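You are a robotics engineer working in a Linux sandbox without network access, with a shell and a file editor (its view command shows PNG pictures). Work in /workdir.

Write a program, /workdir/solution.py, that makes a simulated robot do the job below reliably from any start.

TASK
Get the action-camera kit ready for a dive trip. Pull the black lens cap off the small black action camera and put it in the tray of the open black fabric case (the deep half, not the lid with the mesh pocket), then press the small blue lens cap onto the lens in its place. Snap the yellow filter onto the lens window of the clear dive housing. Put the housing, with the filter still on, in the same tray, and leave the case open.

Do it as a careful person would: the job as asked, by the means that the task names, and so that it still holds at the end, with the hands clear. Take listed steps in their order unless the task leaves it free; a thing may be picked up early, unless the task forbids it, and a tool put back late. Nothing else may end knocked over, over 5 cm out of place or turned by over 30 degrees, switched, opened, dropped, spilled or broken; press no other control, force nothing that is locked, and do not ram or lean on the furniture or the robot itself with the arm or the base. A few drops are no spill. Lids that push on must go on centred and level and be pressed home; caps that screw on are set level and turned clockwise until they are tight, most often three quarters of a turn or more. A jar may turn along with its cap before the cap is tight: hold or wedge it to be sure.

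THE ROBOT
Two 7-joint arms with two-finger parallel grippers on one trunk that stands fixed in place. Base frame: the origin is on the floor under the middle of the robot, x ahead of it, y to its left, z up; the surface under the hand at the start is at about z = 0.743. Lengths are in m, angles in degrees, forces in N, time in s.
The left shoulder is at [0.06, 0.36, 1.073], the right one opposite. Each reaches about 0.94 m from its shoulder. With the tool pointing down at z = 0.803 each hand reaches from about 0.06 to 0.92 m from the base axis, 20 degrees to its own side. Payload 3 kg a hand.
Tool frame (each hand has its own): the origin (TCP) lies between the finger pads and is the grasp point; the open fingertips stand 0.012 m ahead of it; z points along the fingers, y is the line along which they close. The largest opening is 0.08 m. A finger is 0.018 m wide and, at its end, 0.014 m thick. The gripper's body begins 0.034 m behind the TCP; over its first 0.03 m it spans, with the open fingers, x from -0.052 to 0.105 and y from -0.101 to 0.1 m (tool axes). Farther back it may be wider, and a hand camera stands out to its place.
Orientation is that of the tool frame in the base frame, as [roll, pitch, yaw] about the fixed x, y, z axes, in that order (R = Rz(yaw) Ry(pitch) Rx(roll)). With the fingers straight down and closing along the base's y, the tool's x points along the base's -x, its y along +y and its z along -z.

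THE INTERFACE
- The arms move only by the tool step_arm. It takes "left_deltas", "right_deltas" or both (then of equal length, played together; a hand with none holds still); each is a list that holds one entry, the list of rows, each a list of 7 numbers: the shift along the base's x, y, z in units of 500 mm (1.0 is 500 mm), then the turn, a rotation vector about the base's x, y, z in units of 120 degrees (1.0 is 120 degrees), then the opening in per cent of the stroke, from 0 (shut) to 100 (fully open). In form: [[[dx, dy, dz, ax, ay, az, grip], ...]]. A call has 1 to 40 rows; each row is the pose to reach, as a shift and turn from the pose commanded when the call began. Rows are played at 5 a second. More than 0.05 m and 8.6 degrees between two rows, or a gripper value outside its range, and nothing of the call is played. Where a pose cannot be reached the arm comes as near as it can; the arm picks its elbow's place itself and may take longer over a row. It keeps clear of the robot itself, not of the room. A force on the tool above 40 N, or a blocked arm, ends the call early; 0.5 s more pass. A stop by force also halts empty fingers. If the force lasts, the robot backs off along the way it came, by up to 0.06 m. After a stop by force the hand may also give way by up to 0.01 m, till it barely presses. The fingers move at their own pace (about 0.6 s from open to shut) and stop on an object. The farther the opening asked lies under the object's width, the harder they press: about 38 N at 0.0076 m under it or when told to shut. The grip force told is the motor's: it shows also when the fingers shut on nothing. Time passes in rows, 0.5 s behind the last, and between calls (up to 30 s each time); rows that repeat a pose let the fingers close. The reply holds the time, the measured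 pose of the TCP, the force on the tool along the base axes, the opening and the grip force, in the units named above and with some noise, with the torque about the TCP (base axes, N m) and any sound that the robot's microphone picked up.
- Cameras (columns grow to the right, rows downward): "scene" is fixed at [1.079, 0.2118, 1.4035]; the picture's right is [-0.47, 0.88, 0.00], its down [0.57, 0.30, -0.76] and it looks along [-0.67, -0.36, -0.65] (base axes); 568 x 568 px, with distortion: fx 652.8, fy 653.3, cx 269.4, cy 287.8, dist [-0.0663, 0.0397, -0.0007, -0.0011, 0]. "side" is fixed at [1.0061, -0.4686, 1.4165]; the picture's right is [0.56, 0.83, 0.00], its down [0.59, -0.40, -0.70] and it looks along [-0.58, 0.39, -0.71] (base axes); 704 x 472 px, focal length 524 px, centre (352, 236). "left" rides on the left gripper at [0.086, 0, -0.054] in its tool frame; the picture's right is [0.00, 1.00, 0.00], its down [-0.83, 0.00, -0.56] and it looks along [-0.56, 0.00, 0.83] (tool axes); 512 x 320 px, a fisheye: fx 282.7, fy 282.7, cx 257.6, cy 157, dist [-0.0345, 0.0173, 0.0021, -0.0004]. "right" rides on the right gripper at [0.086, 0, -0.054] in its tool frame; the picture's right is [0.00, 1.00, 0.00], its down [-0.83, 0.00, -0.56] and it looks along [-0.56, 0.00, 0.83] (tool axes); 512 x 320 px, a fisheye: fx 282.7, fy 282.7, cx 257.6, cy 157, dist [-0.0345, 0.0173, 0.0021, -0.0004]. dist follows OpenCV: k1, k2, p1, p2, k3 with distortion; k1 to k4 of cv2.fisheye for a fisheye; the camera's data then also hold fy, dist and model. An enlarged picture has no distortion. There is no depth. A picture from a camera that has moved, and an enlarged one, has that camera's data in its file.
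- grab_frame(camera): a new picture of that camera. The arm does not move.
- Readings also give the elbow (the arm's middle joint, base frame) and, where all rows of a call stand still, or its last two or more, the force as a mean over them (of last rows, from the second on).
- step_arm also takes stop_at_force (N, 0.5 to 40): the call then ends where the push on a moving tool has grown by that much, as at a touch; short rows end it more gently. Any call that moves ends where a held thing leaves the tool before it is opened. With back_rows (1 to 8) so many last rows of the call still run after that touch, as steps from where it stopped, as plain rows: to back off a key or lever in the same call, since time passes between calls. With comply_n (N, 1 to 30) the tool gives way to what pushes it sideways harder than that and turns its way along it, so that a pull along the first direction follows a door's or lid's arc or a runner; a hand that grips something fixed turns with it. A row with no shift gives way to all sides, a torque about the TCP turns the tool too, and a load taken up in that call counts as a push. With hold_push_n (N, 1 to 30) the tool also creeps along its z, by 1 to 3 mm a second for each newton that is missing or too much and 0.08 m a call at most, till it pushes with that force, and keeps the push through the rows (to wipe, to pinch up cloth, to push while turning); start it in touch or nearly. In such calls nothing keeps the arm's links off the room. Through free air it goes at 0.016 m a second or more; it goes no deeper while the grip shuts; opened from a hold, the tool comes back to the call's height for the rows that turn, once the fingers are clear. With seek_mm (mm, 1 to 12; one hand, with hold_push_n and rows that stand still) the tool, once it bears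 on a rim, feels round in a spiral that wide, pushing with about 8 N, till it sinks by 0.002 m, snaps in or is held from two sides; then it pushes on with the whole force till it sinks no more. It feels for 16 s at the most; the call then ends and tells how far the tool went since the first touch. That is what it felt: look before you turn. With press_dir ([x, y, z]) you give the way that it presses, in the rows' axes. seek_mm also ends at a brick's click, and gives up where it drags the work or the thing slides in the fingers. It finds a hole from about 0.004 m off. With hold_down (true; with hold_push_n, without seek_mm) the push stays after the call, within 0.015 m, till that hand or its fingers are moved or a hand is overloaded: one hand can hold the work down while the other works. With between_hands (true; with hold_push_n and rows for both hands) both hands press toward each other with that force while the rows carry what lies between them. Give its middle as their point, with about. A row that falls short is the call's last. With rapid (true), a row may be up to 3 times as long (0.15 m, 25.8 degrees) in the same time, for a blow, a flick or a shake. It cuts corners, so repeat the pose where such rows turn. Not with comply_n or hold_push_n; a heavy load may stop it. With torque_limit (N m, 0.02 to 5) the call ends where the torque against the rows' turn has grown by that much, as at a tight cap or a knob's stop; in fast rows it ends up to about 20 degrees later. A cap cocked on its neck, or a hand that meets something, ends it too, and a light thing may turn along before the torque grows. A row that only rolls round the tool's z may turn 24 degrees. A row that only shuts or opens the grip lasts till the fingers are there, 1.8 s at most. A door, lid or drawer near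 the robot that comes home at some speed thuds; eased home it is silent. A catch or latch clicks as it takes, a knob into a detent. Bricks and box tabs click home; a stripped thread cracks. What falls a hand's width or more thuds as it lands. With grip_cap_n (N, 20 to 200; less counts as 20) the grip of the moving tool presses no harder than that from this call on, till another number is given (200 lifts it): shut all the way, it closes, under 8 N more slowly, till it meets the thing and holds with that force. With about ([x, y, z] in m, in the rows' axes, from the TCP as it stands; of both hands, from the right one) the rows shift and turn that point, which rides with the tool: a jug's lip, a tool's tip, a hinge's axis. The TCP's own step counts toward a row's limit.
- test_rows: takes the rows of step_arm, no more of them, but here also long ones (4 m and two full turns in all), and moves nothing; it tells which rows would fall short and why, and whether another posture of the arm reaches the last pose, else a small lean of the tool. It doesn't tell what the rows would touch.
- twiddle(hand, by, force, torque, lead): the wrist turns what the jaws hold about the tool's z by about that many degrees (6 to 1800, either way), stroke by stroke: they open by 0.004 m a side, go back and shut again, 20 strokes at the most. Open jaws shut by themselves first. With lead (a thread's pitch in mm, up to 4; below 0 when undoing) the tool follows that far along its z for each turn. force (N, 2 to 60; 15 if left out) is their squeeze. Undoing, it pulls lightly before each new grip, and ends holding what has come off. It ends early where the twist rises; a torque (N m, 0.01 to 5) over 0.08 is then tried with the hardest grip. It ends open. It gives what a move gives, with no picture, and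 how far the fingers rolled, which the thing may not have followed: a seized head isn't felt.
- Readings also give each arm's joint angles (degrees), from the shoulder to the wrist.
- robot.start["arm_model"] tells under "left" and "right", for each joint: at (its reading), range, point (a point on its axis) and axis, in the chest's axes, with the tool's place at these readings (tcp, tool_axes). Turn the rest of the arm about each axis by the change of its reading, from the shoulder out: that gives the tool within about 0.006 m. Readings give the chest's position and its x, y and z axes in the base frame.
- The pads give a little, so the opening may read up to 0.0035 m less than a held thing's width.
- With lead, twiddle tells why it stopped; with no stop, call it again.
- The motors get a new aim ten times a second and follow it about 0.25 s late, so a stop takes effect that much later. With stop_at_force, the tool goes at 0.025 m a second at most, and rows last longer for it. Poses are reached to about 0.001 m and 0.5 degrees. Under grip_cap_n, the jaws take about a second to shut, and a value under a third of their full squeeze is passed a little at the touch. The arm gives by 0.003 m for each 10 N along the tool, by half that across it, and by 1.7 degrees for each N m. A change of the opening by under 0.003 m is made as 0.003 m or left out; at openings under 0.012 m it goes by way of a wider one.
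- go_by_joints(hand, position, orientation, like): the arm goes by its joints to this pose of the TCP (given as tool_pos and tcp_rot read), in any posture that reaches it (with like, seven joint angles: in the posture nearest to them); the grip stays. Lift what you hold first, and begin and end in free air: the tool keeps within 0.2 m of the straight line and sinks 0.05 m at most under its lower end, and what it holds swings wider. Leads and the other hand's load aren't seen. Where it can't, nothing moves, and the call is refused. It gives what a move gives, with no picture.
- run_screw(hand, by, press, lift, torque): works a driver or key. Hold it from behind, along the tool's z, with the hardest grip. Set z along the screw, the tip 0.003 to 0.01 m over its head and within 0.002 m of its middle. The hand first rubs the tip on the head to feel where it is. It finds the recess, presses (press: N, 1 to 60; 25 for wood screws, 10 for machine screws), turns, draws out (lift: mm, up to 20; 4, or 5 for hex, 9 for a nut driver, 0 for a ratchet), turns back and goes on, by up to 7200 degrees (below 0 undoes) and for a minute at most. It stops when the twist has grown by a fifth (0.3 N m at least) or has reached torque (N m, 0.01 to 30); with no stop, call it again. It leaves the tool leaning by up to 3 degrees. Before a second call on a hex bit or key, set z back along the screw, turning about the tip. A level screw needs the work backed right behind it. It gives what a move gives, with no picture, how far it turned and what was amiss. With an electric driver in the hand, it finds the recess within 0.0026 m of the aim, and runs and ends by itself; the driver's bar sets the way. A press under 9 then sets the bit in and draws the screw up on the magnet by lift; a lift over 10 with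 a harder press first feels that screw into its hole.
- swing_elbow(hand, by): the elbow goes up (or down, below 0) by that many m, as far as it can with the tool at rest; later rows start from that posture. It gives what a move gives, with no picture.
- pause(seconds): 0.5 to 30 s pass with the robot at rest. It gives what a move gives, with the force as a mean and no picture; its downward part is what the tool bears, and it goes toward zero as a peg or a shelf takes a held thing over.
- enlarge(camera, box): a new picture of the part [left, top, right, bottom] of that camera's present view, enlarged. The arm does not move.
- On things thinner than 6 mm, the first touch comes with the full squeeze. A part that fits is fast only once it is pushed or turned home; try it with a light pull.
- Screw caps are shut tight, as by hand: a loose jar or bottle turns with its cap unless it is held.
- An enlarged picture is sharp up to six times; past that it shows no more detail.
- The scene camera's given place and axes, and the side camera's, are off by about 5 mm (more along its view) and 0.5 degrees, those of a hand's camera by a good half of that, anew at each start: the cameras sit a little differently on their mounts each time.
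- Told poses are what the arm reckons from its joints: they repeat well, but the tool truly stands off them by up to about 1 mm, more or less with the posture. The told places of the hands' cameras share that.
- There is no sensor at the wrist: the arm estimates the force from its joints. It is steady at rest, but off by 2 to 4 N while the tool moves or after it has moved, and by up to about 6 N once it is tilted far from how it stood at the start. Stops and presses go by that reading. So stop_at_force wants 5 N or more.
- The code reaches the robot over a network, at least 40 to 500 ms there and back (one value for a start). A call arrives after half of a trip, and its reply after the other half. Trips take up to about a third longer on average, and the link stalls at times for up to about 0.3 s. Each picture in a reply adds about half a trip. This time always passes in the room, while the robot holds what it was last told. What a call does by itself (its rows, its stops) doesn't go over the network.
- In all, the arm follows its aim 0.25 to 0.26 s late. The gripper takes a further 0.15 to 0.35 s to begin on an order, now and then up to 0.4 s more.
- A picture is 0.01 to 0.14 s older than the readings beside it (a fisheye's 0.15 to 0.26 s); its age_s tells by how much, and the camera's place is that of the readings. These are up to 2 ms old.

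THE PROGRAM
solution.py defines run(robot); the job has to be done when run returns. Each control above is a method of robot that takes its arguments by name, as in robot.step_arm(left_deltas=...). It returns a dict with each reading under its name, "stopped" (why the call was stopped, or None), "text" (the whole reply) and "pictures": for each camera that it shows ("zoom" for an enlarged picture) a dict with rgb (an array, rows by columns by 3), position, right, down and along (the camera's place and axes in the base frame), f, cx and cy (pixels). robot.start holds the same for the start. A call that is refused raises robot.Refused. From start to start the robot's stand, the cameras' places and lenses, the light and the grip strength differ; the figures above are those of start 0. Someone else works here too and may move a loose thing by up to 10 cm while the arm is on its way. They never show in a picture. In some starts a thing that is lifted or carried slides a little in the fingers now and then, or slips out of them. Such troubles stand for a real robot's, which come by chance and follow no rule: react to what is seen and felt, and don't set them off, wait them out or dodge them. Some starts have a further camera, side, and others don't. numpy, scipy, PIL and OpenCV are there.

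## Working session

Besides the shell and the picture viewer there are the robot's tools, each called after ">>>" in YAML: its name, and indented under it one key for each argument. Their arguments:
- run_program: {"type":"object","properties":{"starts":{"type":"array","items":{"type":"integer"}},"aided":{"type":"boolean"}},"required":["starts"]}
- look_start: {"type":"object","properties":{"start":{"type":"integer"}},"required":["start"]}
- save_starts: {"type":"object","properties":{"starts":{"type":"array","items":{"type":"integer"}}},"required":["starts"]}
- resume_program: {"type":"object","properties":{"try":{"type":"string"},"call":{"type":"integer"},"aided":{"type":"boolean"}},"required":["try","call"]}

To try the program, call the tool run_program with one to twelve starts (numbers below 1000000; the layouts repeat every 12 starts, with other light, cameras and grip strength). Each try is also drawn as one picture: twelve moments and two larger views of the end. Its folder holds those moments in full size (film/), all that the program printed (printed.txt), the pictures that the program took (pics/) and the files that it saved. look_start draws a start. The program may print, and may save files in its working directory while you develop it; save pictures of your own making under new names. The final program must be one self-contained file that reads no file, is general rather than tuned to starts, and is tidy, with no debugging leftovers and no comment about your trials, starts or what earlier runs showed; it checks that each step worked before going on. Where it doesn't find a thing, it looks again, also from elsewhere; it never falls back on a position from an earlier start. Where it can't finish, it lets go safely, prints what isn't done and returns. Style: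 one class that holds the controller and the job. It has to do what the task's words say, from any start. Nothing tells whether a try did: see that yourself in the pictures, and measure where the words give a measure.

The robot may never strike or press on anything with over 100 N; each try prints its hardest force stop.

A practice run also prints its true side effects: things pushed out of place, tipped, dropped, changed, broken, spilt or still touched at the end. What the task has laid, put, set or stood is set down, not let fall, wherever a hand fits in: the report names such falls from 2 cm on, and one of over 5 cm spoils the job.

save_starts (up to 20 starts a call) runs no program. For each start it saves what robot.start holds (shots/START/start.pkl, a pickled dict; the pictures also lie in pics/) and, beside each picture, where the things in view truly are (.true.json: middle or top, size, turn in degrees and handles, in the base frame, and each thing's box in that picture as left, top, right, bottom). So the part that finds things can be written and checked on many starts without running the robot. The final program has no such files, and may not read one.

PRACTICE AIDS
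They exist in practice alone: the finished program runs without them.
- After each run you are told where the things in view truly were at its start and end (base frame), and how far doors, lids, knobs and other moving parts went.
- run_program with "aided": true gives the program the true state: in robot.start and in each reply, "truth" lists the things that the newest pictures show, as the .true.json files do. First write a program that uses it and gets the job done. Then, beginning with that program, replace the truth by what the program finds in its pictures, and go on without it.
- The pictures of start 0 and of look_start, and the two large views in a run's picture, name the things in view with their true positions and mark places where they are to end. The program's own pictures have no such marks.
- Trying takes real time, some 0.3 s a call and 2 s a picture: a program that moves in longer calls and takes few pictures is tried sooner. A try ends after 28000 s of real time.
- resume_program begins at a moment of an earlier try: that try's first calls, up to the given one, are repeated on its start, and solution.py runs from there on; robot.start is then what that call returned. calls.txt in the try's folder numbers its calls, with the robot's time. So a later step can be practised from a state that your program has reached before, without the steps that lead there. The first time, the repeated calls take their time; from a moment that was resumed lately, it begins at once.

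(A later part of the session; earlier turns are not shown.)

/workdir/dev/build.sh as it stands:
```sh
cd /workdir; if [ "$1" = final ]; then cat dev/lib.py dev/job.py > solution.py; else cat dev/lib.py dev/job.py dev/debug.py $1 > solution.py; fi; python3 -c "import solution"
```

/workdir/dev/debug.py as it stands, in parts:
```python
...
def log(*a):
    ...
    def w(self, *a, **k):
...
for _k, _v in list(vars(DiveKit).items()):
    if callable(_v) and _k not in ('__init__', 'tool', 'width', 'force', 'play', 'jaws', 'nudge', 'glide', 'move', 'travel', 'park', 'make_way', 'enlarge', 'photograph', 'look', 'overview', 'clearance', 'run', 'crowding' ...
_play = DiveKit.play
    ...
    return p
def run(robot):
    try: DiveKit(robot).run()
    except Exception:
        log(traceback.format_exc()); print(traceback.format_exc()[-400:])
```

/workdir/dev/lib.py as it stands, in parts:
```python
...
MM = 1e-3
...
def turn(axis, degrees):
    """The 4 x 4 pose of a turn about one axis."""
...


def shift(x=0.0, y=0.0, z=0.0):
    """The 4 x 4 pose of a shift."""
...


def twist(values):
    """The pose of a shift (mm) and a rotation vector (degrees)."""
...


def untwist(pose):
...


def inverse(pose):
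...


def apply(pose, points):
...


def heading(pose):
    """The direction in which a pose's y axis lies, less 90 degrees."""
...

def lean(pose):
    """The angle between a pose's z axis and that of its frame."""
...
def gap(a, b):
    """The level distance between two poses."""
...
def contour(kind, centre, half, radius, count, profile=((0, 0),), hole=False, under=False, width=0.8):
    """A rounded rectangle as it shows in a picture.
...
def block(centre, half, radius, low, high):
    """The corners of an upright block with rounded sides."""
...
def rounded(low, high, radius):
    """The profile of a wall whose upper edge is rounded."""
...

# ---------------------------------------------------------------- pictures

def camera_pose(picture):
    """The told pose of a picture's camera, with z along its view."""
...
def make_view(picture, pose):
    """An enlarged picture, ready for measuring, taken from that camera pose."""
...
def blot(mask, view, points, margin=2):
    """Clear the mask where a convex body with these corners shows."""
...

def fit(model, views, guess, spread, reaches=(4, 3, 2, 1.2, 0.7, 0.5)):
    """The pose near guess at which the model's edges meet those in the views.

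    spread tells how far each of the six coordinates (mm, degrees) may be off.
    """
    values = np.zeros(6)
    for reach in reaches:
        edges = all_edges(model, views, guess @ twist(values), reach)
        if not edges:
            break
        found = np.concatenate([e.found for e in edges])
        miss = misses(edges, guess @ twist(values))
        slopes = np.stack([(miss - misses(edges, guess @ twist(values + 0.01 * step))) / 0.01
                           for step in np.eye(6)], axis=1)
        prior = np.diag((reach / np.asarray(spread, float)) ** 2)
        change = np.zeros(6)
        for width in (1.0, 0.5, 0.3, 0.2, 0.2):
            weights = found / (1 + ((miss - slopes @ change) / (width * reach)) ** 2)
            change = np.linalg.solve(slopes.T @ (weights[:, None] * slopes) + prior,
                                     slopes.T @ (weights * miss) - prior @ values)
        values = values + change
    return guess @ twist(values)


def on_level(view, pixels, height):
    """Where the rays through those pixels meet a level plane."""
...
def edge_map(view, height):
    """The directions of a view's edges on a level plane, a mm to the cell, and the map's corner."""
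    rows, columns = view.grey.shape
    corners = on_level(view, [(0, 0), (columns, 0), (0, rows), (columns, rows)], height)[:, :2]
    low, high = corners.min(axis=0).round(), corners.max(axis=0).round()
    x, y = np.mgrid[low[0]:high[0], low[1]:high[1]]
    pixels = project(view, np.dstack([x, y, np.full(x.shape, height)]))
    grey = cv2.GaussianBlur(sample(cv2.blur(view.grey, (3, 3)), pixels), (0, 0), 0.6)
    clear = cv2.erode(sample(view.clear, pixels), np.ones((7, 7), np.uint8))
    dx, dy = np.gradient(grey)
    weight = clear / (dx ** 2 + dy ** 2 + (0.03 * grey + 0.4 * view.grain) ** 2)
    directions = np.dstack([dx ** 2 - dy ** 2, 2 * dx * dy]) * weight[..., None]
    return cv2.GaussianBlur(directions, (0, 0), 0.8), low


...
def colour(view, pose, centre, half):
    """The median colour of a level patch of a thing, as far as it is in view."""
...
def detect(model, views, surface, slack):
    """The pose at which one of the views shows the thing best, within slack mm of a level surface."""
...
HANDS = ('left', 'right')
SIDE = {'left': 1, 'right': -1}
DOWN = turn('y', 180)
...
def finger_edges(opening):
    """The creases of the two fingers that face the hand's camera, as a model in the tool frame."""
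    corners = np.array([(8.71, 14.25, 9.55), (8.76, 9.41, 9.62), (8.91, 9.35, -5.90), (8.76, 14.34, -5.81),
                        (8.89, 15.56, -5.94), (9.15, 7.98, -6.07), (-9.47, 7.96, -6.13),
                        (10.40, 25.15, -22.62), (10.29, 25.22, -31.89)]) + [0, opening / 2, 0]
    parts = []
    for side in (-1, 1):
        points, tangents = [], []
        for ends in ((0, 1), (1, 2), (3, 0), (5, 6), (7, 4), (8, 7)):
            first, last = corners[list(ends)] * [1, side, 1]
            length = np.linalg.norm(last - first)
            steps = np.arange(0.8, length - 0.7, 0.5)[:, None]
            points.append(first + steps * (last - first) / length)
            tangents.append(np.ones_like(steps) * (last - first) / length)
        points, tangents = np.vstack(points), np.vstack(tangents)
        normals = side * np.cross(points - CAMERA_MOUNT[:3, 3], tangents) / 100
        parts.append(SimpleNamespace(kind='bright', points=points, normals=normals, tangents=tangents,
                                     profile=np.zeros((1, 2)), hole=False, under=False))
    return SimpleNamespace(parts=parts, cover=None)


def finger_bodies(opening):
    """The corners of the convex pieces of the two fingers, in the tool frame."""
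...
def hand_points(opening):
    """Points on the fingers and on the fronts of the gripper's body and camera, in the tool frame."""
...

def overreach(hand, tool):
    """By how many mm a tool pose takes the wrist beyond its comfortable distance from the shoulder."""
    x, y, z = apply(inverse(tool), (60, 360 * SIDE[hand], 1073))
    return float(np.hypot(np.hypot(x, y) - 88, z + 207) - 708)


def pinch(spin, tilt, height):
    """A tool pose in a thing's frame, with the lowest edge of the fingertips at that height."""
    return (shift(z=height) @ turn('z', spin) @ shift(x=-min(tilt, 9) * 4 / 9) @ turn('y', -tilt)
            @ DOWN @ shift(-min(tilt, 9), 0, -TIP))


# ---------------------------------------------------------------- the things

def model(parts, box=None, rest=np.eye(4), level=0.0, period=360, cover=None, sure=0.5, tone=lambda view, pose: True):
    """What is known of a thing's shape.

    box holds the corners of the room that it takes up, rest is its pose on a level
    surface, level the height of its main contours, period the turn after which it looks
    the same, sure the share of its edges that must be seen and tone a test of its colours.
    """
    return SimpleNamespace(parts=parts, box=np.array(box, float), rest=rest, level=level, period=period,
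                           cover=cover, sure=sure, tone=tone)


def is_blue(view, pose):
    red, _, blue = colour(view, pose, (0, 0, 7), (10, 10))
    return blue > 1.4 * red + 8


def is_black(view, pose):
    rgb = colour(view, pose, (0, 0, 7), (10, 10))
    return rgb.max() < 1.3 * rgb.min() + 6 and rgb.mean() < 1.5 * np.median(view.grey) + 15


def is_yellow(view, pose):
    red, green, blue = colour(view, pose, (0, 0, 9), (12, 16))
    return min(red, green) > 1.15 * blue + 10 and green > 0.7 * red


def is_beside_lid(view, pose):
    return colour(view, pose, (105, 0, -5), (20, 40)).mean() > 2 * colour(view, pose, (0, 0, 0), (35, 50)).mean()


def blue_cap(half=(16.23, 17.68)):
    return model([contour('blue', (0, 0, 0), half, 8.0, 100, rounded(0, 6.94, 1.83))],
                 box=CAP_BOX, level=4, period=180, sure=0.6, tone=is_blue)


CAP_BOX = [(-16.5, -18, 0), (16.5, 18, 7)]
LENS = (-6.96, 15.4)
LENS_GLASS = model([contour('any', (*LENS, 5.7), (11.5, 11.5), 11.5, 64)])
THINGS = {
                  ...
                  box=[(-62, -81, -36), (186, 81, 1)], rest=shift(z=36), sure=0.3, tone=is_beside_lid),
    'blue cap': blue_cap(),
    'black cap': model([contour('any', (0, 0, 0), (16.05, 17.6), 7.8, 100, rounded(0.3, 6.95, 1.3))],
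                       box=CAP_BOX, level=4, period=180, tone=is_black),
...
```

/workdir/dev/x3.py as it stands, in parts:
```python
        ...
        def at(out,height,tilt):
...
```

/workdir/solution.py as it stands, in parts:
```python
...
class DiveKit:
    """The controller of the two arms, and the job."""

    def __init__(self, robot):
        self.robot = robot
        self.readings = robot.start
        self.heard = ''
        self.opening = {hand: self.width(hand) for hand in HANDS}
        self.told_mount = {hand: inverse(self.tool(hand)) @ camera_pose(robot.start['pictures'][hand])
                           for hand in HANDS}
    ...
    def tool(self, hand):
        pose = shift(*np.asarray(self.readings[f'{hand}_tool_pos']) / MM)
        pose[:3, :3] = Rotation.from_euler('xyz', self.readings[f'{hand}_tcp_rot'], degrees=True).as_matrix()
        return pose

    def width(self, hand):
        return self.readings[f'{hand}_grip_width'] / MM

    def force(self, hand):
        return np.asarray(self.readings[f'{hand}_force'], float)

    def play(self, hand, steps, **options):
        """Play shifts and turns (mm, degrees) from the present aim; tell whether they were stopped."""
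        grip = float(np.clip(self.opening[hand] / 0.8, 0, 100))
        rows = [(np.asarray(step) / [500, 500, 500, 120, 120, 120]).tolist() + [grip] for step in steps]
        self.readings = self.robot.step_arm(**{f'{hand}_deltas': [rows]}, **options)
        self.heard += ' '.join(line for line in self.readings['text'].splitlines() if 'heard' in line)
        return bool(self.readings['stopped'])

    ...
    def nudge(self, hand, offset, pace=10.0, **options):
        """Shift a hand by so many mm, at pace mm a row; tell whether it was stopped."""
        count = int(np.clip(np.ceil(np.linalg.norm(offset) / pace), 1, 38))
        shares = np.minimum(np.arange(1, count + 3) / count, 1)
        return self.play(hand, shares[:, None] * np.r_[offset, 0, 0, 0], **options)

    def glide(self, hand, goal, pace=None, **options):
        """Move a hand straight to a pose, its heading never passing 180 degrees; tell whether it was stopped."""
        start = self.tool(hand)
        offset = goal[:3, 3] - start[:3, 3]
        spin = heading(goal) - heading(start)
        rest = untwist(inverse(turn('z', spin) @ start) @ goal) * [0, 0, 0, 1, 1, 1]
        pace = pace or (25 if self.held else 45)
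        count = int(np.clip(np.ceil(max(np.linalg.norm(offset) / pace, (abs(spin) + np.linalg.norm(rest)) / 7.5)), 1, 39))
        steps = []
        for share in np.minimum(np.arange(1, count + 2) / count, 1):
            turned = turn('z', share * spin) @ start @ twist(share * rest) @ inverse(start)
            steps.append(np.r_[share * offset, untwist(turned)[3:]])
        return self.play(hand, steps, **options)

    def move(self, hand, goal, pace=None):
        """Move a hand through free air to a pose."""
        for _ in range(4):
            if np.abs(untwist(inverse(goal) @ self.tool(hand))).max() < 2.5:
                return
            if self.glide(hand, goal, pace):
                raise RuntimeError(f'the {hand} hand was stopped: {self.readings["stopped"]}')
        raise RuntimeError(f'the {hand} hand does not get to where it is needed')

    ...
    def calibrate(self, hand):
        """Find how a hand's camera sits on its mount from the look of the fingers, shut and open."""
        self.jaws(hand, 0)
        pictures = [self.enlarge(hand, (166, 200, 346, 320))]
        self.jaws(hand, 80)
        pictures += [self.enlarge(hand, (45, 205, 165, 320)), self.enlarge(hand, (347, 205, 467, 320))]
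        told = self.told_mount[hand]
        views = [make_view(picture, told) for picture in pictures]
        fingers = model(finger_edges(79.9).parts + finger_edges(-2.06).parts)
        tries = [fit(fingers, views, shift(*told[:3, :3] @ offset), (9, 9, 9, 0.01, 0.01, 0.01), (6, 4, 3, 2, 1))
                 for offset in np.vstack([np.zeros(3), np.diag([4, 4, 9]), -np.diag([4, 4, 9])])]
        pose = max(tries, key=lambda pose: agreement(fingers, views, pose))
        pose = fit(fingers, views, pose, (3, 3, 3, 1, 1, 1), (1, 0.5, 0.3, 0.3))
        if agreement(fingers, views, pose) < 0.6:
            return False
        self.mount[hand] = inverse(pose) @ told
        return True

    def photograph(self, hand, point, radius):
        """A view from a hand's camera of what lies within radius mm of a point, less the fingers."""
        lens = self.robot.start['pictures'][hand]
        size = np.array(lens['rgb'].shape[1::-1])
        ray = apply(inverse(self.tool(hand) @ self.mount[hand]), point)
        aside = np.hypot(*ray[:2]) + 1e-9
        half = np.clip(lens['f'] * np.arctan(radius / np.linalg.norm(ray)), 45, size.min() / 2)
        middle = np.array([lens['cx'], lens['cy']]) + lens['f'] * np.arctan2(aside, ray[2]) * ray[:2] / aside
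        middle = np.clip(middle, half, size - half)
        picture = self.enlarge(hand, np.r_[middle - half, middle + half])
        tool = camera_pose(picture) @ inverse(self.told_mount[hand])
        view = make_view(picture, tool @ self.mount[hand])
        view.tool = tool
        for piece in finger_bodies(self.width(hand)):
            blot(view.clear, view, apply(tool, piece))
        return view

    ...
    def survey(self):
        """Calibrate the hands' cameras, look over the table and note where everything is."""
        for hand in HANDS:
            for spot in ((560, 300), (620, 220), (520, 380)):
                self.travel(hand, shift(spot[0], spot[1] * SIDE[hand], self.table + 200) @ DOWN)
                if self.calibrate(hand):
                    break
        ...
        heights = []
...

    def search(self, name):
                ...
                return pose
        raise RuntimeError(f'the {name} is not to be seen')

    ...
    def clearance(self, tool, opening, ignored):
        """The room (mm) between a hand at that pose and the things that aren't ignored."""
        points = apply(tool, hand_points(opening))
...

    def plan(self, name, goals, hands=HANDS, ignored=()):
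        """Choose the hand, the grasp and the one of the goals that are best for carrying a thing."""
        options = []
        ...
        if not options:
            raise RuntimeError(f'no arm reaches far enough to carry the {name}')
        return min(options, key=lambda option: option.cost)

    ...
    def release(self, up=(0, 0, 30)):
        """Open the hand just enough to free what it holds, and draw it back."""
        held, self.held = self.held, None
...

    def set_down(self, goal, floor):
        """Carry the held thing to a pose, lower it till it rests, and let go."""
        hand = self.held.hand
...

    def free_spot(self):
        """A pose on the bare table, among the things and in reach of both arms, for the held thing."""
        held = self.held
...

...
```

```bash
cd /workdir && cp dev/job.py dev/out/job_v1.py && cp dev/lib.py dev/out/lib_v1.py && python3 - <<'E'
s=open('dev/lib.py').read()
s=s[:s.index("# ---------------------------------------------------------------- the things")]
s+='''# ---------------------------------------------------------------- the things

def model(parts, box=None, solids=None, rest=np.eye(4), level=0.0, period=360, cover=None, sure=0.5,
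          tone=lambda view, pose: True):
    """What is known of a thing's shape.

    box holds two corners of the room that it takes up and solids the boxes that it fills,
    rest is its pose on a level surface, level the height of its main contours, period the
    turn after which it looks the same, sure the share of its edges that must be seen and
    tone a test of its colours.
    """
    radius = max(np.linalg.norm(part.points[:, :2], axis=1).max() for part in parts)
    return SimpleNamespace(parts=parts, box=np.array(box, float), solids=np.array(solids or [box], float), rest=rest,
                           level=level, period=period, cover=cover, sure=sure, tone=tone, radius=radius)


def is_blue(view, pose):
    red, _, blue = colour(view, pose, (0, 0, 7), (10, 10))
    return blue > 1.4 * red + 8


def is_black(view, pose):
    rgb = colour(view, pose, (0, 0, 7), (10, 10))
    return rgb.max() < 1.3 * rgb.min() + 6 and rgb.mean() < 1.5 * np.median(view.grey) + 15


def is_yellow(view, pose):
    red, green, blue = colour(view, pose, (0, 0, 9), (12, 16))
    return min(red, green) > 1.15 * blue + 10 and green > 0.7 * red


def is_beside_lid(view, pose):
    return colour(view, pose, (105, 0, -5), (20, 40)).mean() > 2 * colour(view, pose, (0, -45, 0), (35, 15)).mean()


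def blue_cap(half=(16.23, 17.68)):
    """The blue cap, which is soft and may be squeezed to other half widths."""
    return model([contour('blue', (0, 0, 0), half, 8.0, 100, rounded(0, 6.94, 1.83))],
                 box=CAP_BOX, level=4, period=180, sure=0.7, tone=is_blue)


CAP_BOX = [(-16.3, -17.7, 0), (16.3, 17.7, 7)]
LENS = (-6.4, 15.25)
LENS_GLASS = model([contour('any', (*LENS, 5.3), (11.5, 11.5), 11.5, 64)])
THINGS = {
    'filter': model([contour('bright', (0, 0, 0), (18.63, 22.91), 5.0, 120, [(0, 8.5), (1.5, 10)], hole=True)],
                    box=[(-24.3, -28.9, 0), (24.3, 28.9, 10)], level=9, period=180, sure=0.7, tone=is_yellow),
    'housing': model([contour('dark', (0, 0, 0), (18.0, 23.0), 6.7, 100, [(0, -2.5), (0, -0.5), (-0.4, 0)]),
                      contour('any', (0, 0, 0), (13.9, 19.05), 3.3, 80, [(0, -3), (0, 0)], hole=True),
                      contour('line', (-9, 14, -8), (27.3, 37.3), 9.8, 140, under=True),
                      contour('line', (-9, 14.2, -33.9), (26.8, 37.0), 8.9, 60, under=True)],
                     box=[(-63, -28, -39), (26, 58, 0)],
                     solids=[[(-38, -26, -39), (26, 58, 0)], [(-63, -17, -39), (-38, 46, -8)]],
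                     rest=shift(z=39), level=-6, cover=block((0, 0), (18, 23), 6.7, -3, 0)),
    'camera': model([contour('line', (0, 0, -1.5), (21.84, 31.78), 6.9, 120, under=True, width=1.4),
                     contour('dark', (-9.5, -17.63, 0), (7.77, 11.83), 0.6, 64, under=True),
                     contour('line', (11.08, -21.1, 0.76), (2.13, 2.13), 2.13, 20, under=True, width=0.6)],
                    box=[(-24, -36, -27), (60, 34, 6)], rest=shift(z=27) @ turn('y', -4.2),
                    cover=block(LENS, (15.8, 17.3), 7.5, 0, 6.6)),
    'case': model([contour('dark', (0, 0, 0), (52.2, 72.2), 17.5, 200),
                   contour('line', (0, 0, 0), (58.8, 78.8), 24, 100, width=1.5)],
                  box=[(-62, -81, -36), (186, 81, 1)],
                  solids=[[(-62, -81, -36), (-52, 81, 1)], [(52, -81, -36), (186, 81, 1)],
                          [(-62, -81, -36), (62, -72, 1)], [(-62, 72, -36), (62, 81, 1)]],
                  rest=shift(z=36.5), sure=0.4, tone=is_beside_lid),
    'blue cap': blue_cap(),
    'black cap': model([contour('any', (0, 0, 0), (16.05, 17.6), 7.8, 100, rounded(0.3, 6.95, 1.3))],
                       box=CAP_BOX, level=4, period=180, sure=0.6, tone=is_black),
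}

# Where a part sits on its base, the corner of the seat that it is hooked over, and that corner's height.
FITS = {'blue cap': SimpleNamespace(base='camera', seat=shift(*LENS), corner=np.array([-11.7, 13.2, 0]), rim=4.9),
        'filter': SimpleNamespace(base='housing', seat=shift(z=-6.4), corner=np.array([16.0, -21.0, 0]), rim=5.9)}

# Places in the case's frame, whose origin is in the middle of the tray's rim.
TRAY_FLOOR = shift(z=-31.5)
TRAY = np.array([(-55, -75, -36), (55, 75, 16)])
CAP_IN_TRAY = TRAY_FLOOR @ shift(-31, -28)
HOUSING_IN_TRAY = TRAY_FLOOR @ shift(21, 11.5) @ THINGS['housing'].rest

SURVEY_SPOTS = [(580, 260), (580, 90), (740, 60), (740, -140), (580, -70), (580, -230)]
SEARCH_SPOTS = list(product((500, 640, 780), (-375, -225, -75, 75, 225, 375)))
SOFT_SQUEEZE = 5.5
CARRY_HEIGHT = 46.0
ATTEMPTS = 8


def corners(box):
    return np.array(list(product(*box.T)))


def room(points, pose, boxes):
    """The least distance of some points from boxes at that pose, below zero inside one."""
    local = apply(inverse(pose), points)
    return min(float(np.maximum(low - local, local - high).max(axis=1).min()) for low, high in boxes)


def hull(name):
    """The corners of a cap or of the filter."""
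    *half, height = THINGS[name].box[1]
    return block((0, 0), half, 8, 0, height)
'''
s=s.replace("    corners = on_level(view, [(0, 0), (columns, 0), (0, rows), (columns, rows)], height)[:, :2]\n    low, high = corners.min(axis=0).round(), corners.max(axis=0).round()","    ends = on_level(view, [(0, 0), (columns, 0), (0, rows), (columns, rows)], height)[:, :2]\n    low, high = ends.min(axis=0).round(), ends.max(axis=0).round()")
s=s.replace("    corners = np.array([(8.71, 14.25, 9.55), (8.76, 9.41, 9.62), (8.91, 9.35, -5.90), (8.76, 14.34, -5.81),\n                        (8.89, 15.56, -5.94), (9.15, 7.98, -6.07), (-9.47, 7.96, -6.13),\n                        (10.40","    nodes = np.array([(8.71, 14.25, 9.55), (8.76, 9.41, 9.62), (8.91, 9.35, -5.90), (8.76, 14.34, -5.81),\n                      (8.89, 15.56, -5.94), (9.15, 7.98, -6.07), (-9.47, 7.96, -6.13),\n                      (10.40").replace("first, last = corners[list(ends)]","first, last = nodes[list(ends)]")
s=s.replace('''def overreach(hand, tool):''','''def overreach(hand, tool):''').replace('''def pinch(spin''','''def reaches(hand, tool):
    return overreach(hand, tool) < 0 and -170 < SIDE[hand] * heading(tool) < 70


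def pinch(spin''')
s=s.replace("def fit(model, views, guess, spread, reaches=(4, 3, 2, 1.2, 0.7, 0.5)):","def fit(model, views, guess, spread, rounds=(4, 3, 2, 1.2, 0.7, 0.5)):").replace("    for reach in reaches:","    for reach in rounds:").replace("spread tells how far each of the six coordinates (mm, degrees) may be off.","spread tells how far each of the six coordinates (mm, degrees) may be off, and rounds\n    how far (mm) the edges are looked for in each round.")
open('dev/lib.py','w').write(s)
E
cat > dev/job.py <<'E'


class DiveKit:
    """The controller of the two arms, and the job."""

    def __init__(self, robot):
        self.robot = robot
        self.readings = robot.start
        self.heard = ''
        self.opening = {hand: self.width(hand) for hand in HANDS}
        self.told_mount = {hand: inverse(self.tool(hand)) @ camera_pose(robot.start['pictures'][hand])
                           for hand in HANDS}
        self.mount = dict(self.told_mount)
        self.table = 743.0
        self.at = {}
        self.held = None
        self.pressed = set()

    # ------------------------------------------------------------ moving

    def tool(self, hand):
        pose = shift(*np.asarray(self.readings[f'{hand}_tool_pos']) / MM)
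        pose[:3, :3] = Rotation.from_euler('xyz', self.readings[f'{hand}_tcp_rot'], degrees=True).as_matrix()
        return pose

    def width(self, hand):
        return self.readings[f'{hand}_grip_width'] / MM

    def force(self, hand):
        return np.asarray(self.readings[f'{hand}_force'], float)

    def listen(self, reply):
        """Note the sounds that a reply tells of."""
        self.heard += ' '.join(line for line in reply['text'].splitlines() if 'heard' in line)
        return reply

    def play(self, hand, steps, **options):
        """Play shifts and turns (mm, degrees) from the present aim; tell whether they were stopped."""
        grip = float(np.clip(self.opening[hand] / 0.8, 0, 100))
        rows = [(np.asarray(step) / [500, 500, 500, 120, 120, 120]).tolist() + [grip] for step in steps]
        self.readings = self.listen(self.robot.step_arm(**{f'{hand}_deltas': [rows]}, **options))
        stopped, held = self.readings['stopped'] or '', self.held
        if held and ('left the tool' in stopped or self.width(held.hand) < held.width - 20):
            pose, self.held = self.carried(), None
            self.at[held.name] = shift(*pose[:2, 3], self.table + held.hang) @ turn('z', heading(pose))
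            raise RuntimeError(f'the {held.name} slipped out of the fingers')
        return bool(stopped)

    def jaws(self, hand, opening):
        self.opening[hand] = opening
        self.play(hand, np.zeros((3, 6)))

    def nudge(self, hand, offset, pace=10.0, **options):
        """Shift a hand by so many mm, at pace mm a row; tell whether it was stopped."""
        count = int(np.clip(np.ceil(np.linalg.norm(offset) / pace), 1, 38))
        shares = np.minimum(np.arange(1, count + 3) / count, 1)
        return self.play(hand, shares[:, None] * np.r_[offset, 0, 0, 0], **options)

    def follow(self, hand, path, **options):
        """Move a hand through some poses, a row to each; tell whether it was stopped."""
        start = self.tool(hand)
        steps = [np.r_[(pose - start)[:3, 3], untwist(pose @ inverse(start))[3:]] for pose in path + path[-1:]]
        return self.play(hand, steps, **options)

    def glide(self, hand, goal, pace=None, **options):
        """Move a hand straight to a pose, its heading never passing 180 degrees; tell whether it was stopped."""
        start = self.tool(hand)
        offset, spin = (goal - start)[:3, 3], heading(goal) - heading(start)
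        rest = untwist(inverse(turn('z', spin) @ start) @ goal) * [0, 0, 0, 1, 1, 1]
        rows = max(np.linalg.norm(offset) / (pace or (25 if self.held else 45)), (abs(spin) + np.linalg.norm(rest)) / 7.5)
        path = []
        for share in np.linspace(0, 1, int(rows) + 2)[1:40]:
            path.append(turn('z', share * spin) @ start @ twist(share * rest))
            path[-1][:3, 3] = start[:3, 3] + share * offset
        return self.follow(hand, path, **options)

    def move(self, hand, goal, pace=None):
        """Move a hand through free air to a pose."""
        for _ in range(5):
            if np.abs(untwist(inverse(goal) @ self.tool(hand))).max() < 2.5:
                return
            if self.glide(hand, goal, pace):
                raise RuntimeError(f'the {hand} hand was stopped on its way')
        raise RuntimeError(f'the {hand} hand does not get to where it is needed')

    def settle(self, hand, goal):
        """Move a hand gently to a pose, and correct it till it is there to half a mm or as near as it gets."""
        idle = self.force(hand)
        stopped = self.glide(hand, goal, 5, stop_at_force=10)
        for attempt in range(8):
            if stopped or np.linalg.norm(self.force(hand) - idle) > 10:
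                raise RuntimeError(f"something is in the {hand} hand's way")
            tool = self.tool(hand)
            offset, turned = (goal - tool)[:3, 3], untwist(goal @ inverse(tool))[3:]
            turned *= np.abs(turned) > 0.45
            if np.linalg.norm(offset * [1, 1, 0.5]) < 0.5 + attempt / 20 and not turned.any():
                return
            stopped = self.play(hand, [np.clip(np.r_[0.8 * offset, turned], -3, 3)] * 2)
        if np.linalg.norm((goal - self.tool(hand))[:3, 3]) > 2:
            raise RuntimeError(f'the {hand} hand does not get to where it is needed')

    def travel(self, hand, goal):
        """Go to a pose by a way that keeps the fingers and what they hold above the things."""
        floor = self.table + (CARRY_HEIGHT + self.held.hang + self.held.pose[2, 3] if self.held else 90)
        if gap(self.tool(hand), goal) > 5 or abs(heading(self.tool(hand)) - heading(goal)) > 5:
            for pose in (self.tool(hand), goal):
                self.move(hand, shift(z=max(floor - pose[2, 3], 0)) @ pose)
        self.move(hand, goal)

    def park(self, hand):
        self.travel(hand, shift(400, 500 * SIDE[hand], self.table + 230) @ DOWN)

    def make_way(self, hand):
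        self.park(HANDS[1 - HANDS.index(hand)])

    # ------------------------------------------------------------ seeing

    def enlarge(self, hand, box):
        return self.listen(self.robot.enlarge(camera=hand, box=[int(edge) for edge in box]))['pictures']['zoom']

    def calibrate(self, hand):
        """Find how a hand's camera sits on its mount from the look of the fingers, shut and open."""
        self.jaws(hand, 0)
        pictures = [self.enlarge(hand, (166, 200, 346, 320))]
        self.jaws(hand, 80)
        pictures += [self.enlarge(hand, (45, 205, 165, 320)), self.enlarge(hand, (347, 205, 467, 320))]
        told = self.told_mount[hand]
        views = [make_view(picture, told) for picture in pictures]
        fingers = model(finger_edges(79.9).parts + finger_edges(-2.06).parts)
        tries = [fit(fingers, views, shift(*told[:3, :3] @ offset), (9, 9, 9, 0.01, 0.01, 0.01), (6, 4, 3, 2, 1))
                 for offset in np.vstack([np.zeros(3), np.diag([4, 4, 9]), -np.diag([4, 4, 9])])]
        pose = max(tries, key=lambda pose: agreement(fingers, views, pose))
        pose = fit(fingers, views, pose, (3, 3, 3, 1, 1, 1), (1, 0.5, 0.3, 0.3))
        if agreement(fingers, views, pose) < 0.6:
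            return False
        self.mount[hand] = inverse(pose) @ told
        return True

    def photograph(self, hand, point, radius):
        """A view from a hand's camera of what lies within radius mm of a point, less the fingers."""
        lens = self.robot.start['pictures'][hand]
        size = np.array(lens['rgb'].shape[1::-1])
        ray = apply(inverse(self.tool(hand) @ self.mount[hand]), point)
        aside = np.hypot(*ray[:2]) + 1e-9
        half = np.clip(lens['f'] * np.arctan(radius / np.linalg.norm(ray)), 45, size.min() / 2)
        middle = np.array([lens['cx'], lens['cy']]) + lens['f'] * np.arctan2(aside, ray[2]) * ray[:2] / aside
        middle = np.clip(middle, half, size - half)
        picture = self.enlarge(hand, np.r_[middle - half, middle + half])
        tool = camera_pose(picture) @ inverse(self.told_mount[hand])
        view = make_view(picture, tool @ self.mount[hand])
        view.tool = tool
        for piece in finger_bodies(self.width(hand)):
            blot(view.clear, view, apply(tool, piece))
        return view

    def look(self, hand, point, radius, distance, swing=0.0):
        """Photograph a point from about that distance, the camera swung round it toward the hand's own side."""
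        goal = shift(*point) @ turn('z', -swing * SIDE[hand]) @ shift(85 - 0.5 * distance, 0, 0.87 * distance - 55) @ DOWN
        inward = np.array([60, 360 * SIDE[hand], goal[2, 3]]) - goal[:3, 3]
        while overreach(hand, goal) > 0:
            goal = shift(*inward / 200) @ goal
        self.make_way(hand)
        self.travel(hand, goal)
        return self.photograph(hand, point, radius)

    def overview(self, spot, swing=0.0):
        """A wide view of the table round a spot."""
        return self.look(nearer_hand(spot), (*spot, self.table), 150, 310, swing)

    def survey(self):
        """Calibrate the hands' cameras, look over the table and note where everything is."""
        for hand in HANDS:
            for x, y in ((560, 300), (620, 220), (520, 380)):
                self.travel(hand, shift(x, y * SIDE[hand], self.table + 200) @ DOWN)
                if self.calibrate(hand):
                    break
        views = [self.overview(spot) for spot in SURVEY_SPOTS]
        heights = []
        for name in ('filter', 'housing', 'camera', 'case', 'blue cap'):
            pose = detect(THINGS[name], views, self.table, 9 if heights else 28)
            if pose is not None:
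                self.at[name] = pose
                heights.append(pose[2, 3] - THINGS[name].rest[2, 3])
                self.table = float(np.median(heights))
        return bool(heights)

    def measure(self, name, guess, swing):
        """Measure a thing's pose near a guess from two sides; give the two views, or None if they don't show it."""
        thing, hand = THINGS[name], nearer_hand(guess[:, 3])
        wide = self.look(hand, guess[:3, 3], thing.radius + 32, 140 + thing.radius, swing + 40)
        pose = detect(thing, [wide], guess[2, 3] - thing.rest[2, 3], 9)
        if pose is None:
            return None
        views = [wide, self.look(hand, pose[:3, 3], max(thing.radius + 8, 45), 110 + thing.radius, swing)]
        pose = fit(thing, views, pose, (3, 3, 3, 1, 1, 3), (3, 2.5, 2, 2))
        for view in views:
            alone = fit(thing, [view], pose, (2, 2, 1, 1, 1, 1), (1.5, 1, 0.7, 0.5))
            if agreement(thing, [view], alone) < thing.sure or gap(alone, pose) > 2.5:
                return None
        self.at[name] = pose
        return views

    def sightings(self, name):
        """Rough poses of a thing: where it was last known, then whatever a search of the table turns up."""
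        last = np.mean(SURVEY_SPOTS, axis=0)
        if name in self.at:
            last = self.at[name][:2, 3]
            yield self.at[name]
        spots = sorted([last, *SEARCH_SPOTS], key=lambda spot: np.linalg.norm(spot - last))
        for spot, swing in product(spots, (0, 70)):
            pose = detect(THINGS[name], [self.overview(spot, swing)], self.table, 10)
            if pose is not None:
                yield pose

    def locate(self, name):
        """Find a thing and measure its pose; give the two views that show it."""
        for guess in self.sightings(name):
            for swing in (0, 100, -50):
                views = self.measure(name, guess, swing)
                if views:
                    return views
        raise RuntimeError(f'the {name} is not to be seen')

    def confirm(self, name, view):
        """Correct a thing's pose from a view in which it may be half hidden; tell whether it is still there."""
        pose = fit(THINGS[name], [view], self.at[name], (3, 3, 0.7, 0.2, 0.2, 3))
        if agreement(THINGS[name], [view], pose) < 0.7 * THINGS[name].sure:
            return False
        self.at[name] = pose
        return True

    def confirm_held(self, view):
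        """Correct the held thing's pose in the hand from a view, and mask it there; tell whether it was seen."""
        held, thing = self.held, THINGS[self.held.name]
        if held.name == 'blue cap':
            across = np.abs(held.pose[1, :2]) > 0.7
            thing = blue_cap(np.where(across, self.width(held.hand) / 2 + 0.4, thing.box[1, :2]))
        pose = fit(thing, [view], view.tool @ held.pose, (3, 3, 3, 4, 4, 2), (5, 4, 3, 2, 1.2, 0.7, 0.5))
        seen = agreement(thing, [view], pose) > thing.sure
        if seen:
            held.pose = inverse(view.tool) @ pose
        blot(view.clear, view, apply(view.tool @ held.pose, hull(held.name)), 4)
        return seen

    def is_seated(self, name, views):
        """Tell whether views of a part show its base squarely under it, and if so note the base's pose."""
        base, seat = FITS[name].base, FITS[name].seat
        for view in views:
            blot(view.clear, view, apply(self.at[name], hull(name)), 4)
        for view, spin in product(views[::-1], (0, 180)):
            part = fit(THINGS[name], [view], self.at[name], (2, 2, 0.5, 2, 2, 1)) @ turn('z', spin)
            under = part @ inverse(seat)
            pose = fit(THINGS[base], [view], under, (3, 3, 1, 0.2, 0.2, 2))
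            tilt = lean(inverse(turn('z', heading(under)) @ THINGS[base].rest) @ under)
            height = part[2, 3] - self.table - (THINGS[base].rest @ seat)[2, 3]
            if agreement(THINGS[base], [view], pose) > 0.4 and gap(pose @ seat, part) < 2 and tilt < 3.5 and abs(height) < 4.5:
                self.at[base] = pose
                return True
        return False

    def is_in_tray(self, name):
        """Tell whether a thing, as last seen, lies down in the tray."""
        points = np.vstack([corners(box) for box in THINGS[name].solids])
        local = apply(inverse(self.at['case']) @ self.at[name], points)
        return bool(((local > TRAY[0]) & (local < TRAY[1])).all())

    # ------------------------------------------------------------ handling

    def carried(self):
        return self.tool(self.held.hand) @ self.held.pose

    def clearance(self, tool, opening, ignored):
        """The room (mm) between a hand at that pose and the things that aren't ignored."""
        points = apply(tool, hand_points(opening))
        return min([room(points, pose, THINGS[name].solids) for name, pose in self.at.items() if name not in ignored],
                   default=np.inf)

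    def plan(self, name, goals, base=None):
        """Choose the hand, the grasp and the one of the goals that are best for carrying a thing."""
        options = []
        for hand, goal, spin, tilt in product(HANDS, goals, (0, 90, 180, 270), range(0, 25, 4)):
            grasp = pinch(spin, tilt, 1.0)
            width = 2 * THINGS[name].box[1, 0 if spin % 180 else 1]
            ends = [self.at[name] @ grasp, goal @ grasp]
            if all(reaches(hand, end) for end in ends):
                tight = sum(max(4 - self.clearance(end, width + spare, (name, base)), 0)
                            for end, spare in zip(ends, (10, 4)))
                cost = (tilt + 10 * tight + 0.1 * sum(abs(heading(end)) for end in ends) + 0.1 * (spin % 180)
                        + 0.02 * max(overreach(hand, end) for end in ends))
                options.append(SimpleNamespace(name=name, hand=hand, grasp=grasp, pose=inverse(grasp), width=width,
                                               origin=self.at[name], goal=goal, hang=0.0, cost=cost))
        if not options:
            raise RuntimeError(f'no arm reaches far enough to carry the {name}')
        return min(options, key=lambda option: option.cost)

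    def take(self, plan):
        """Grip a thing as planned, after a last look at it."""
        name, hand = plan.name, plan.hand
        self.make_way(hand)
        self.opening[hand] = plan.width + 10
        self.travel(hand, shift(z=45) @ self.at[name] @ plan.grasp)
        seen = self.confirm(name, self.photograph(hand, self.at[name][:3, 3], 40))
        self.settle(hand, self.at[name] @ plan.grasp)
        if not (self.confirm(name, self.photograph(hand, self.at[name][:3, 3], 40)) or seen):
            raise RuntimeError(f'the {name} is no longer where it was')
        plan.pose = inverse(self.tool(hand)) @ self.at[name]
        plan.pose[1, 3] = 0
        self.jaws(hand, 0 if name == 'filter' else plan.width - SOFT_SQUEEZE)
        if self.width(hand) < plan.width - 12:
            raise RuntimeError(f'the fingers missed the {name}')
        self.held = plan

    def release(self):
        """Open the hand just enough to free what it holds, and draw it back."""
        self.at[self.held.name] = self.carried()
        held, self.held = self.held, None
        self.jaws(held.hand, held.width + 4)
        self.nudge(held.hand, (0, 0, 30))

    def set_down(self, goal):
        """Carry the held thing to a pose, lower it till it rests, and let go."""
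        held, hand = self.held, self.held.hand
        above = shift(z=max(self.table + CARRY_HEIGHT + held.hang - goal[2, 3], 10)) @ goal
        self.travel(hand, above @ inverse(held.pose))
        if held.name in FITS:
            self.confirm_held(self.photograph(hand, self.carried()[:3, 3], 40))
        self.settle(hand, above @ inverse(held.pose))
        if not self.glide(hand, shift(z=3) @ goal @ inverse(held.pose), 4, stop_at_force=7):
            self.nudge(hand, (0, 0, -14), 1, stop_at_force=5)
        if self.carried()[2, 3] > goal[2, 3] + 9:
            raise RuntimeError(f'something lies where the {held.name} is to go')
        self.nudge(hand, (0, 0, 1))
        self.release()

    def free_spot(self):
        """A pose on the bare table, among the things and in reach of both arms, for the held thing."""
        held, here = self.held, self.carried()
        others = {name: pose for name, pose in self.at.items() if name != held.name}
        known = cv2.convexHull(np.float32([pose[:2, 3] for pose in self.at.values()]))
        places = []
        for x, y in product(range(-200, 201, 10), range(-300, 301, 10)):
            place = shift(here[0, 3] + x, here[1, 3] + y, self.table)
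            outside = max(-cv2.pointPolygonTest(known, place[:2, 3].tolist(), True), 0)
            crowded = max(50 - min(room([place[:3, 3]], pose, [THINGS[name].box]) for name, pose in others.items()), 0)
            far = max(0, *(overreach(hand, place @ DOWN) for hand in HANDS))
            places.append((outside + 2 * crowded + far + 0.1 * np.hypot(x, y), place))
        options = []
        for (cost, place), spin in product(sorted(places, key=lambda item: item[0])[:80], range(-120, 121, 30)):
            spot = place @ turn('z', heading(here) + spin)
            tool = spot @ inverse(held.pose)
            tight = max(8 - self.clearance(tool, held.width + 4, (held.name,)), 0)
            options.append((cost + 10 * tight + 0.02 * abs(spin) + 1000 * (not reaches(held.hand, tool)), spot))
        return min(options, key=lambda option: option[0])[1]

    def hook_on(self, seat):
        """Hook a corner of the held part over its seat, draw it snug and roll it level; tell whether it sank on."""
        held, joint = self.held, FITS[self.held.name]
        outward = np.sign(joint.corner) / np.sqrt(2)

        def tool(out, height, tilt):
            rolled = twist(np.r_[joint.corner + out * outward + (0, 0, height), tilt * np.cross((0, 0, 1), outward)])
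            return seat @ rolled @ shift(*-joint.corner) @ inverse(held.pose)

        depth = joint.rim - 1.7
        self.settle(held.hand, tool(2.4, depth + 4, 9))
        self.glide(held.hand, tool(2.4, depth, 9), 1.5)
        path = [tool(out, depth, 9) for out in (1.4, 0.4, -0.6)]
        path += [tool(-0.6 - 3 * share, depth - share, 9 - 9 * share) for share in np.linspace(0, 1, 9)[1:]]
        self.follow(held.hand, path + [tool(-3.6, 1, 0)])
        self.at[joint.base] = shift(*(self.carried() - seat)[:2, 3]) @ self.at[joint.base]
        return (inverse(seat) @ self.carried())[2, 3] < joint.rim - 1.4

    def put_on(self, name):
        """Carry a part to its base, line the two up by eye and leave the part lying in its seat."""
        base, seat = FITS[name].base, FITS[name].seat
        plan = self.plan(name, [self.at[base] @ seat @ turn('z', spin) for spin in (0, 180)], base)
        self.take(plan)
        plan.pose = plan.pose @ inverse(plan.goal) @ self.at[base] @ seat
        for ahead, rise, tilt in ((14, 32, 0), (25, 26, 8), (10, 36, -8)):
            tool = self.at[base] @ seat @ shift(z=rise) @ inverse(plan.pose)
            self.travel(plan.hand, tool @ shift(x=-ahead) @ turn('y', tilt))
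            view = self.photograph(plan.hand, apply(self.at[base] @ seat, (0, 0, 12)), 52)
            if self.confirm_held(view) and self.confirm(base, view):
                self.settle(plan.hand, self.at[base] @ seat @ shift(z=10) @ inverse(plan.pose))
                self.confirm_held(self.photograph(plan.hand, self.carried()[:3, 3], 40))
                if self.hook_on(self.at[base] @ seat):
                    return self.release()
                self.nudge(plan.hand, (0, 0, 16), 3)
        raise RuntimeError(f'the {name} does not go onto the {base}')

    def press(self, name):
        """Press a part with the fingertips, ever harder, till it snaps home or is home already."""
        plan = self.plan(name, [self.at[name]], FITS[name].base)
        hand, height = plan.hand, THINGS[name].box[1, 2]
        self.make_way(hand)
        self.opening[hand] = plan.width - 22
        self.travel(hand, self.at[name] @ shift(z=height + 30) @ plan.grasp)
        if not self.confirm(name, self.photograph(hand, self.at[name][:3, 3], 40)):
            raise RuntimeError(f'the {name} is no longer where it was')
        self.settle(hand, self.at[name] @ shift(z=height + 1) @ plan.grasp)
        self.heard, idle, up = '', self.force(hand), self.at[name][:3, 2]
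        for _ in range(14):
            stopped = self.nudge(hand, -2 * up, 1)
            if stopped or 'snap' in self.heard or (self.force(hand) - idle) @ up > 27:
                self.pressed.add(name)
                break
        self.nudge(hand, 45 * up)

    def pull_cap(self):
        """Pull the black cap off with the left hand while a finger of the right holds the camera down."""
        lens = FITS['blue cap'].seat
        hold = lens @ shift(-2, -31) @ turn('z', 90) @ turn('y', -38) @ DOWN @ shift(-7, 47, -11)
        grasp = shift(y=2) @ pinch(-90, 18, 0)
        axes = self.at['camera'][:3, :3]
        self.make_way('right')
        self.opening = {'left': 45, 'right': 80}
        self.travel('right', self.at['camera'] @ shift(z=25) @ hold)
        try:
            self.settle('right', self.at['camera'] @ shift(z=4) @ hold)
            self.travel('left', self.at['camera'] @ lens @ shift(0, 60, 50) @ grasp)
            self.move('left', self.at['camera'] @ lens @ shift(0, 8, 20) @ grasp)
            before = self.at['camera']
            if not self.confirm('camera', self.photograph('left', before[:3, 3], 45)) or gap(before, self.at['camera']) > 4:
                raise RuntimeError('the camera is no longer where it was')
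            cap = self.at['camera'] @ lens
            self.settle('left', cap @ shift(z=3) @ grasp)
            self.nudge('left', axes @ (0, 0, -6), 2)
            self.jaws('left', 0)
            self.nudge('right', (0, 0, -15), 4)
            self.heard, idle = '', self.force('left')
            for step in (5, 3, 3, 3, 3, 3):
                self.nudge('left', axes @ (0, 0, step), 2)
                risen = (inverse(cap) @ self.tool('left') @ inverse(grasp))[2, 3]
                if 'pop' in self.heard or (risen > 6 and (idle - self.force('left'))[2] < 9):
                    if self.width('left') > 14:
                        self.held = SimpleNamespace(name='black cap', hand='left', pose=inverse(grasp), width=32.6,
                                                    origin=None, hang=0.0)
                    break
            if not self.held:
                raise RuntimeError('the black cap does not come off')
        finally:
            if not self.held:
                self.jaws('left', 45)
            self.nudge('right', (0, 0, 15), 15)
            self.nudge('right', axes @ (0, -40, 30), 15)
            self.nudge('left', axes @ (0, 0, 8))
            self.nudge('left', axes @ (0, 25, 8))
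        self.park('right')

    def let_go(self):
        """Put back whatever is held, or failing that lower it till it rests, and open the hand."""
        try:
            if self.held:
                self.set_down(self.free_spot() if self.held.origin is None else self.held.origin)
        except RuntimeError:
            if self.held:
                self.nudge(self.held.hand, (0, 0, -100), 3, stop_at_force=7)
                self.release()

    # ------------------------------------------------------------ the job

    # Each step looks first. It tells whether it found its work done; if not, it does the next piece of it.

    def uncap(self):
        views = self.locate('camera')
        if agreement(LENS_GLASS, views, self.at['camera'], 0.9) > 0.7:
            return True
        self.pull_cap()
        self.set_down(self.free_spot())
        return False

    def stow_cap(self):
        self.locate('case')
        self.locate('black cap')
        cap = apply(self.at['black cap'], hull('black cap'))
        if self.is_in_tray('black cap') and room(cap, self.at['case'] @ HOUSING_IN_TRAY, THINGS['housing'].solids) > -2:
            return True
        plan = self.plan('black cap', [self.at['case'] @ CAP_IN_TRAY @ turn('z', spin) for spin in (0, 90, 180, 270)])
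        self.take(plan)
        self.set_down(plan.goal)
        return False

    def mate(self, name):
        base, seat = FITS[name].base, FITS[name].seat
        if self.is_seated(name, self.locate(name)):
            if name in self.pressed:
                return True
            self.press(name)
        else:
            self.pressed.discard(name)
            if base not in self.at or gap(self.at[name], self.at[base] @ seat) > 20:
                self.locate(base)
            self.put_on(name)
        return False

    def stow_housing(self):
        self.locate('case')
        if not self.mate('filter'):
            return False
        if self.is_in_tray('housing'):
            return True
        plan = self.plan('filter', [self.at['case'] @ HOUSING_IN_TRAY @ inverse(self.at['housing']) @ self.at['filter']],
                         'housing')
        plan.hang = (THINGS['housing'].rest @ FITS['filter'].seat)[2, 3]
        self.take(plan)
        self.set_down(plan.goal)
        return False

    def complete(self, step):
        """Repeat a step till it finds its work done; give None, or what kept it from that."""
        trouble = 'it does not stay as it is put'
        for _ in range(ATTEMPTS):
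            try:
                try:
                    if step():
                        return None
                finally:
                    self.let_go()
            except (RuntimeError, self.robot.Refused) as error:
                trouble = str(error)
        return trouble

    def run(self):
        steps = {'find the kit': self.survey,
                 'pull the black cap off the camera': self.uncap,
                 'put the black cap in the tray': self.stow_cap,
                 'press the blue cap onto the lens': lambda: self.mate('blue cap'),
                 'snap the filter onto the housing': lambda: self.mate('filter'),
                 'put the housing in the tray': self.stow_housing}
        for index, step in enumerate(steps.values()):
            trouble = self.complete(step)
            if trouble:
                print(f'Not done: {"; ".join(list(steps)[index:])} ({trouble}).')
                break
        for hand in HANDS:
            try:
                self.park(hand)
            except (RuntimeError, self.robot.Refused) as error:
                print(f'Not done: draw the {hand} hand clear ({error}).')


def run(robot):
    DiveKit(robot).run()
E
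python3 - <<'E'
s=open('/workdir/dev/lib.py').read()
s=s.replace('''def pinch(spin''','''def nearer_hand(point):
    return 'left' if point[1] > 0 else 'right'


def pinch(spin''')
open('/workdir/dev/lib.py','w').write(s)
s=open('/workdir/dev/debug.py').read()
s=s.replace("'run', 'crowding', 'in_tray', 'on_base')","'run', 'listen', 'follow', 'carried', 'sightings', 'complete', 'let_go', 'confirm', 'confirm_held')")
s=s.replace("def run(robot):\n    try","""_agreement = agreement
def agreement(m, *a, **k):
    r = _agreement(m, *a, **k)
    if m is LENS_GLASS: log('glass %.2f' % r)
    return r
def run(robot):
    try""")
open('/workdir/dev/debug.py','w').write(s)
E
cat > dev/sm.sh <<'E'
# usage: sm.sh run_prefix : key events of each start
for d in /workdir/runs/$1*; do echo "== $(basename $d)"; grep -E "heard|!!|passed its|left the|blocked|detect.*None|^> |^glass|^ *glass|is_seated False" $d/log.txt | sed -E 's/^ +//; s/ +/ /g; s/\[[^]]*\] -> //; s/\([^)]*\)//g; s/ t[0-9]+ / /; s/F \[[^,]*, [^,]*, ([^]]*)\]/F\1/; s/ w[0-9.]+\/[0-9]+ g [0-9.]+//; s/heard: //; s/RuntimeError //; s/^> //; s/< is_seated False/unseated/; s/ +[0-9.]+s$//' | uniq | cut -c1-${2:-110} | tr '\n' ';' | sed -E 's/ +/ /g'; echo; done
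E
sh dev/build.sh
```

```text
(no output)
```

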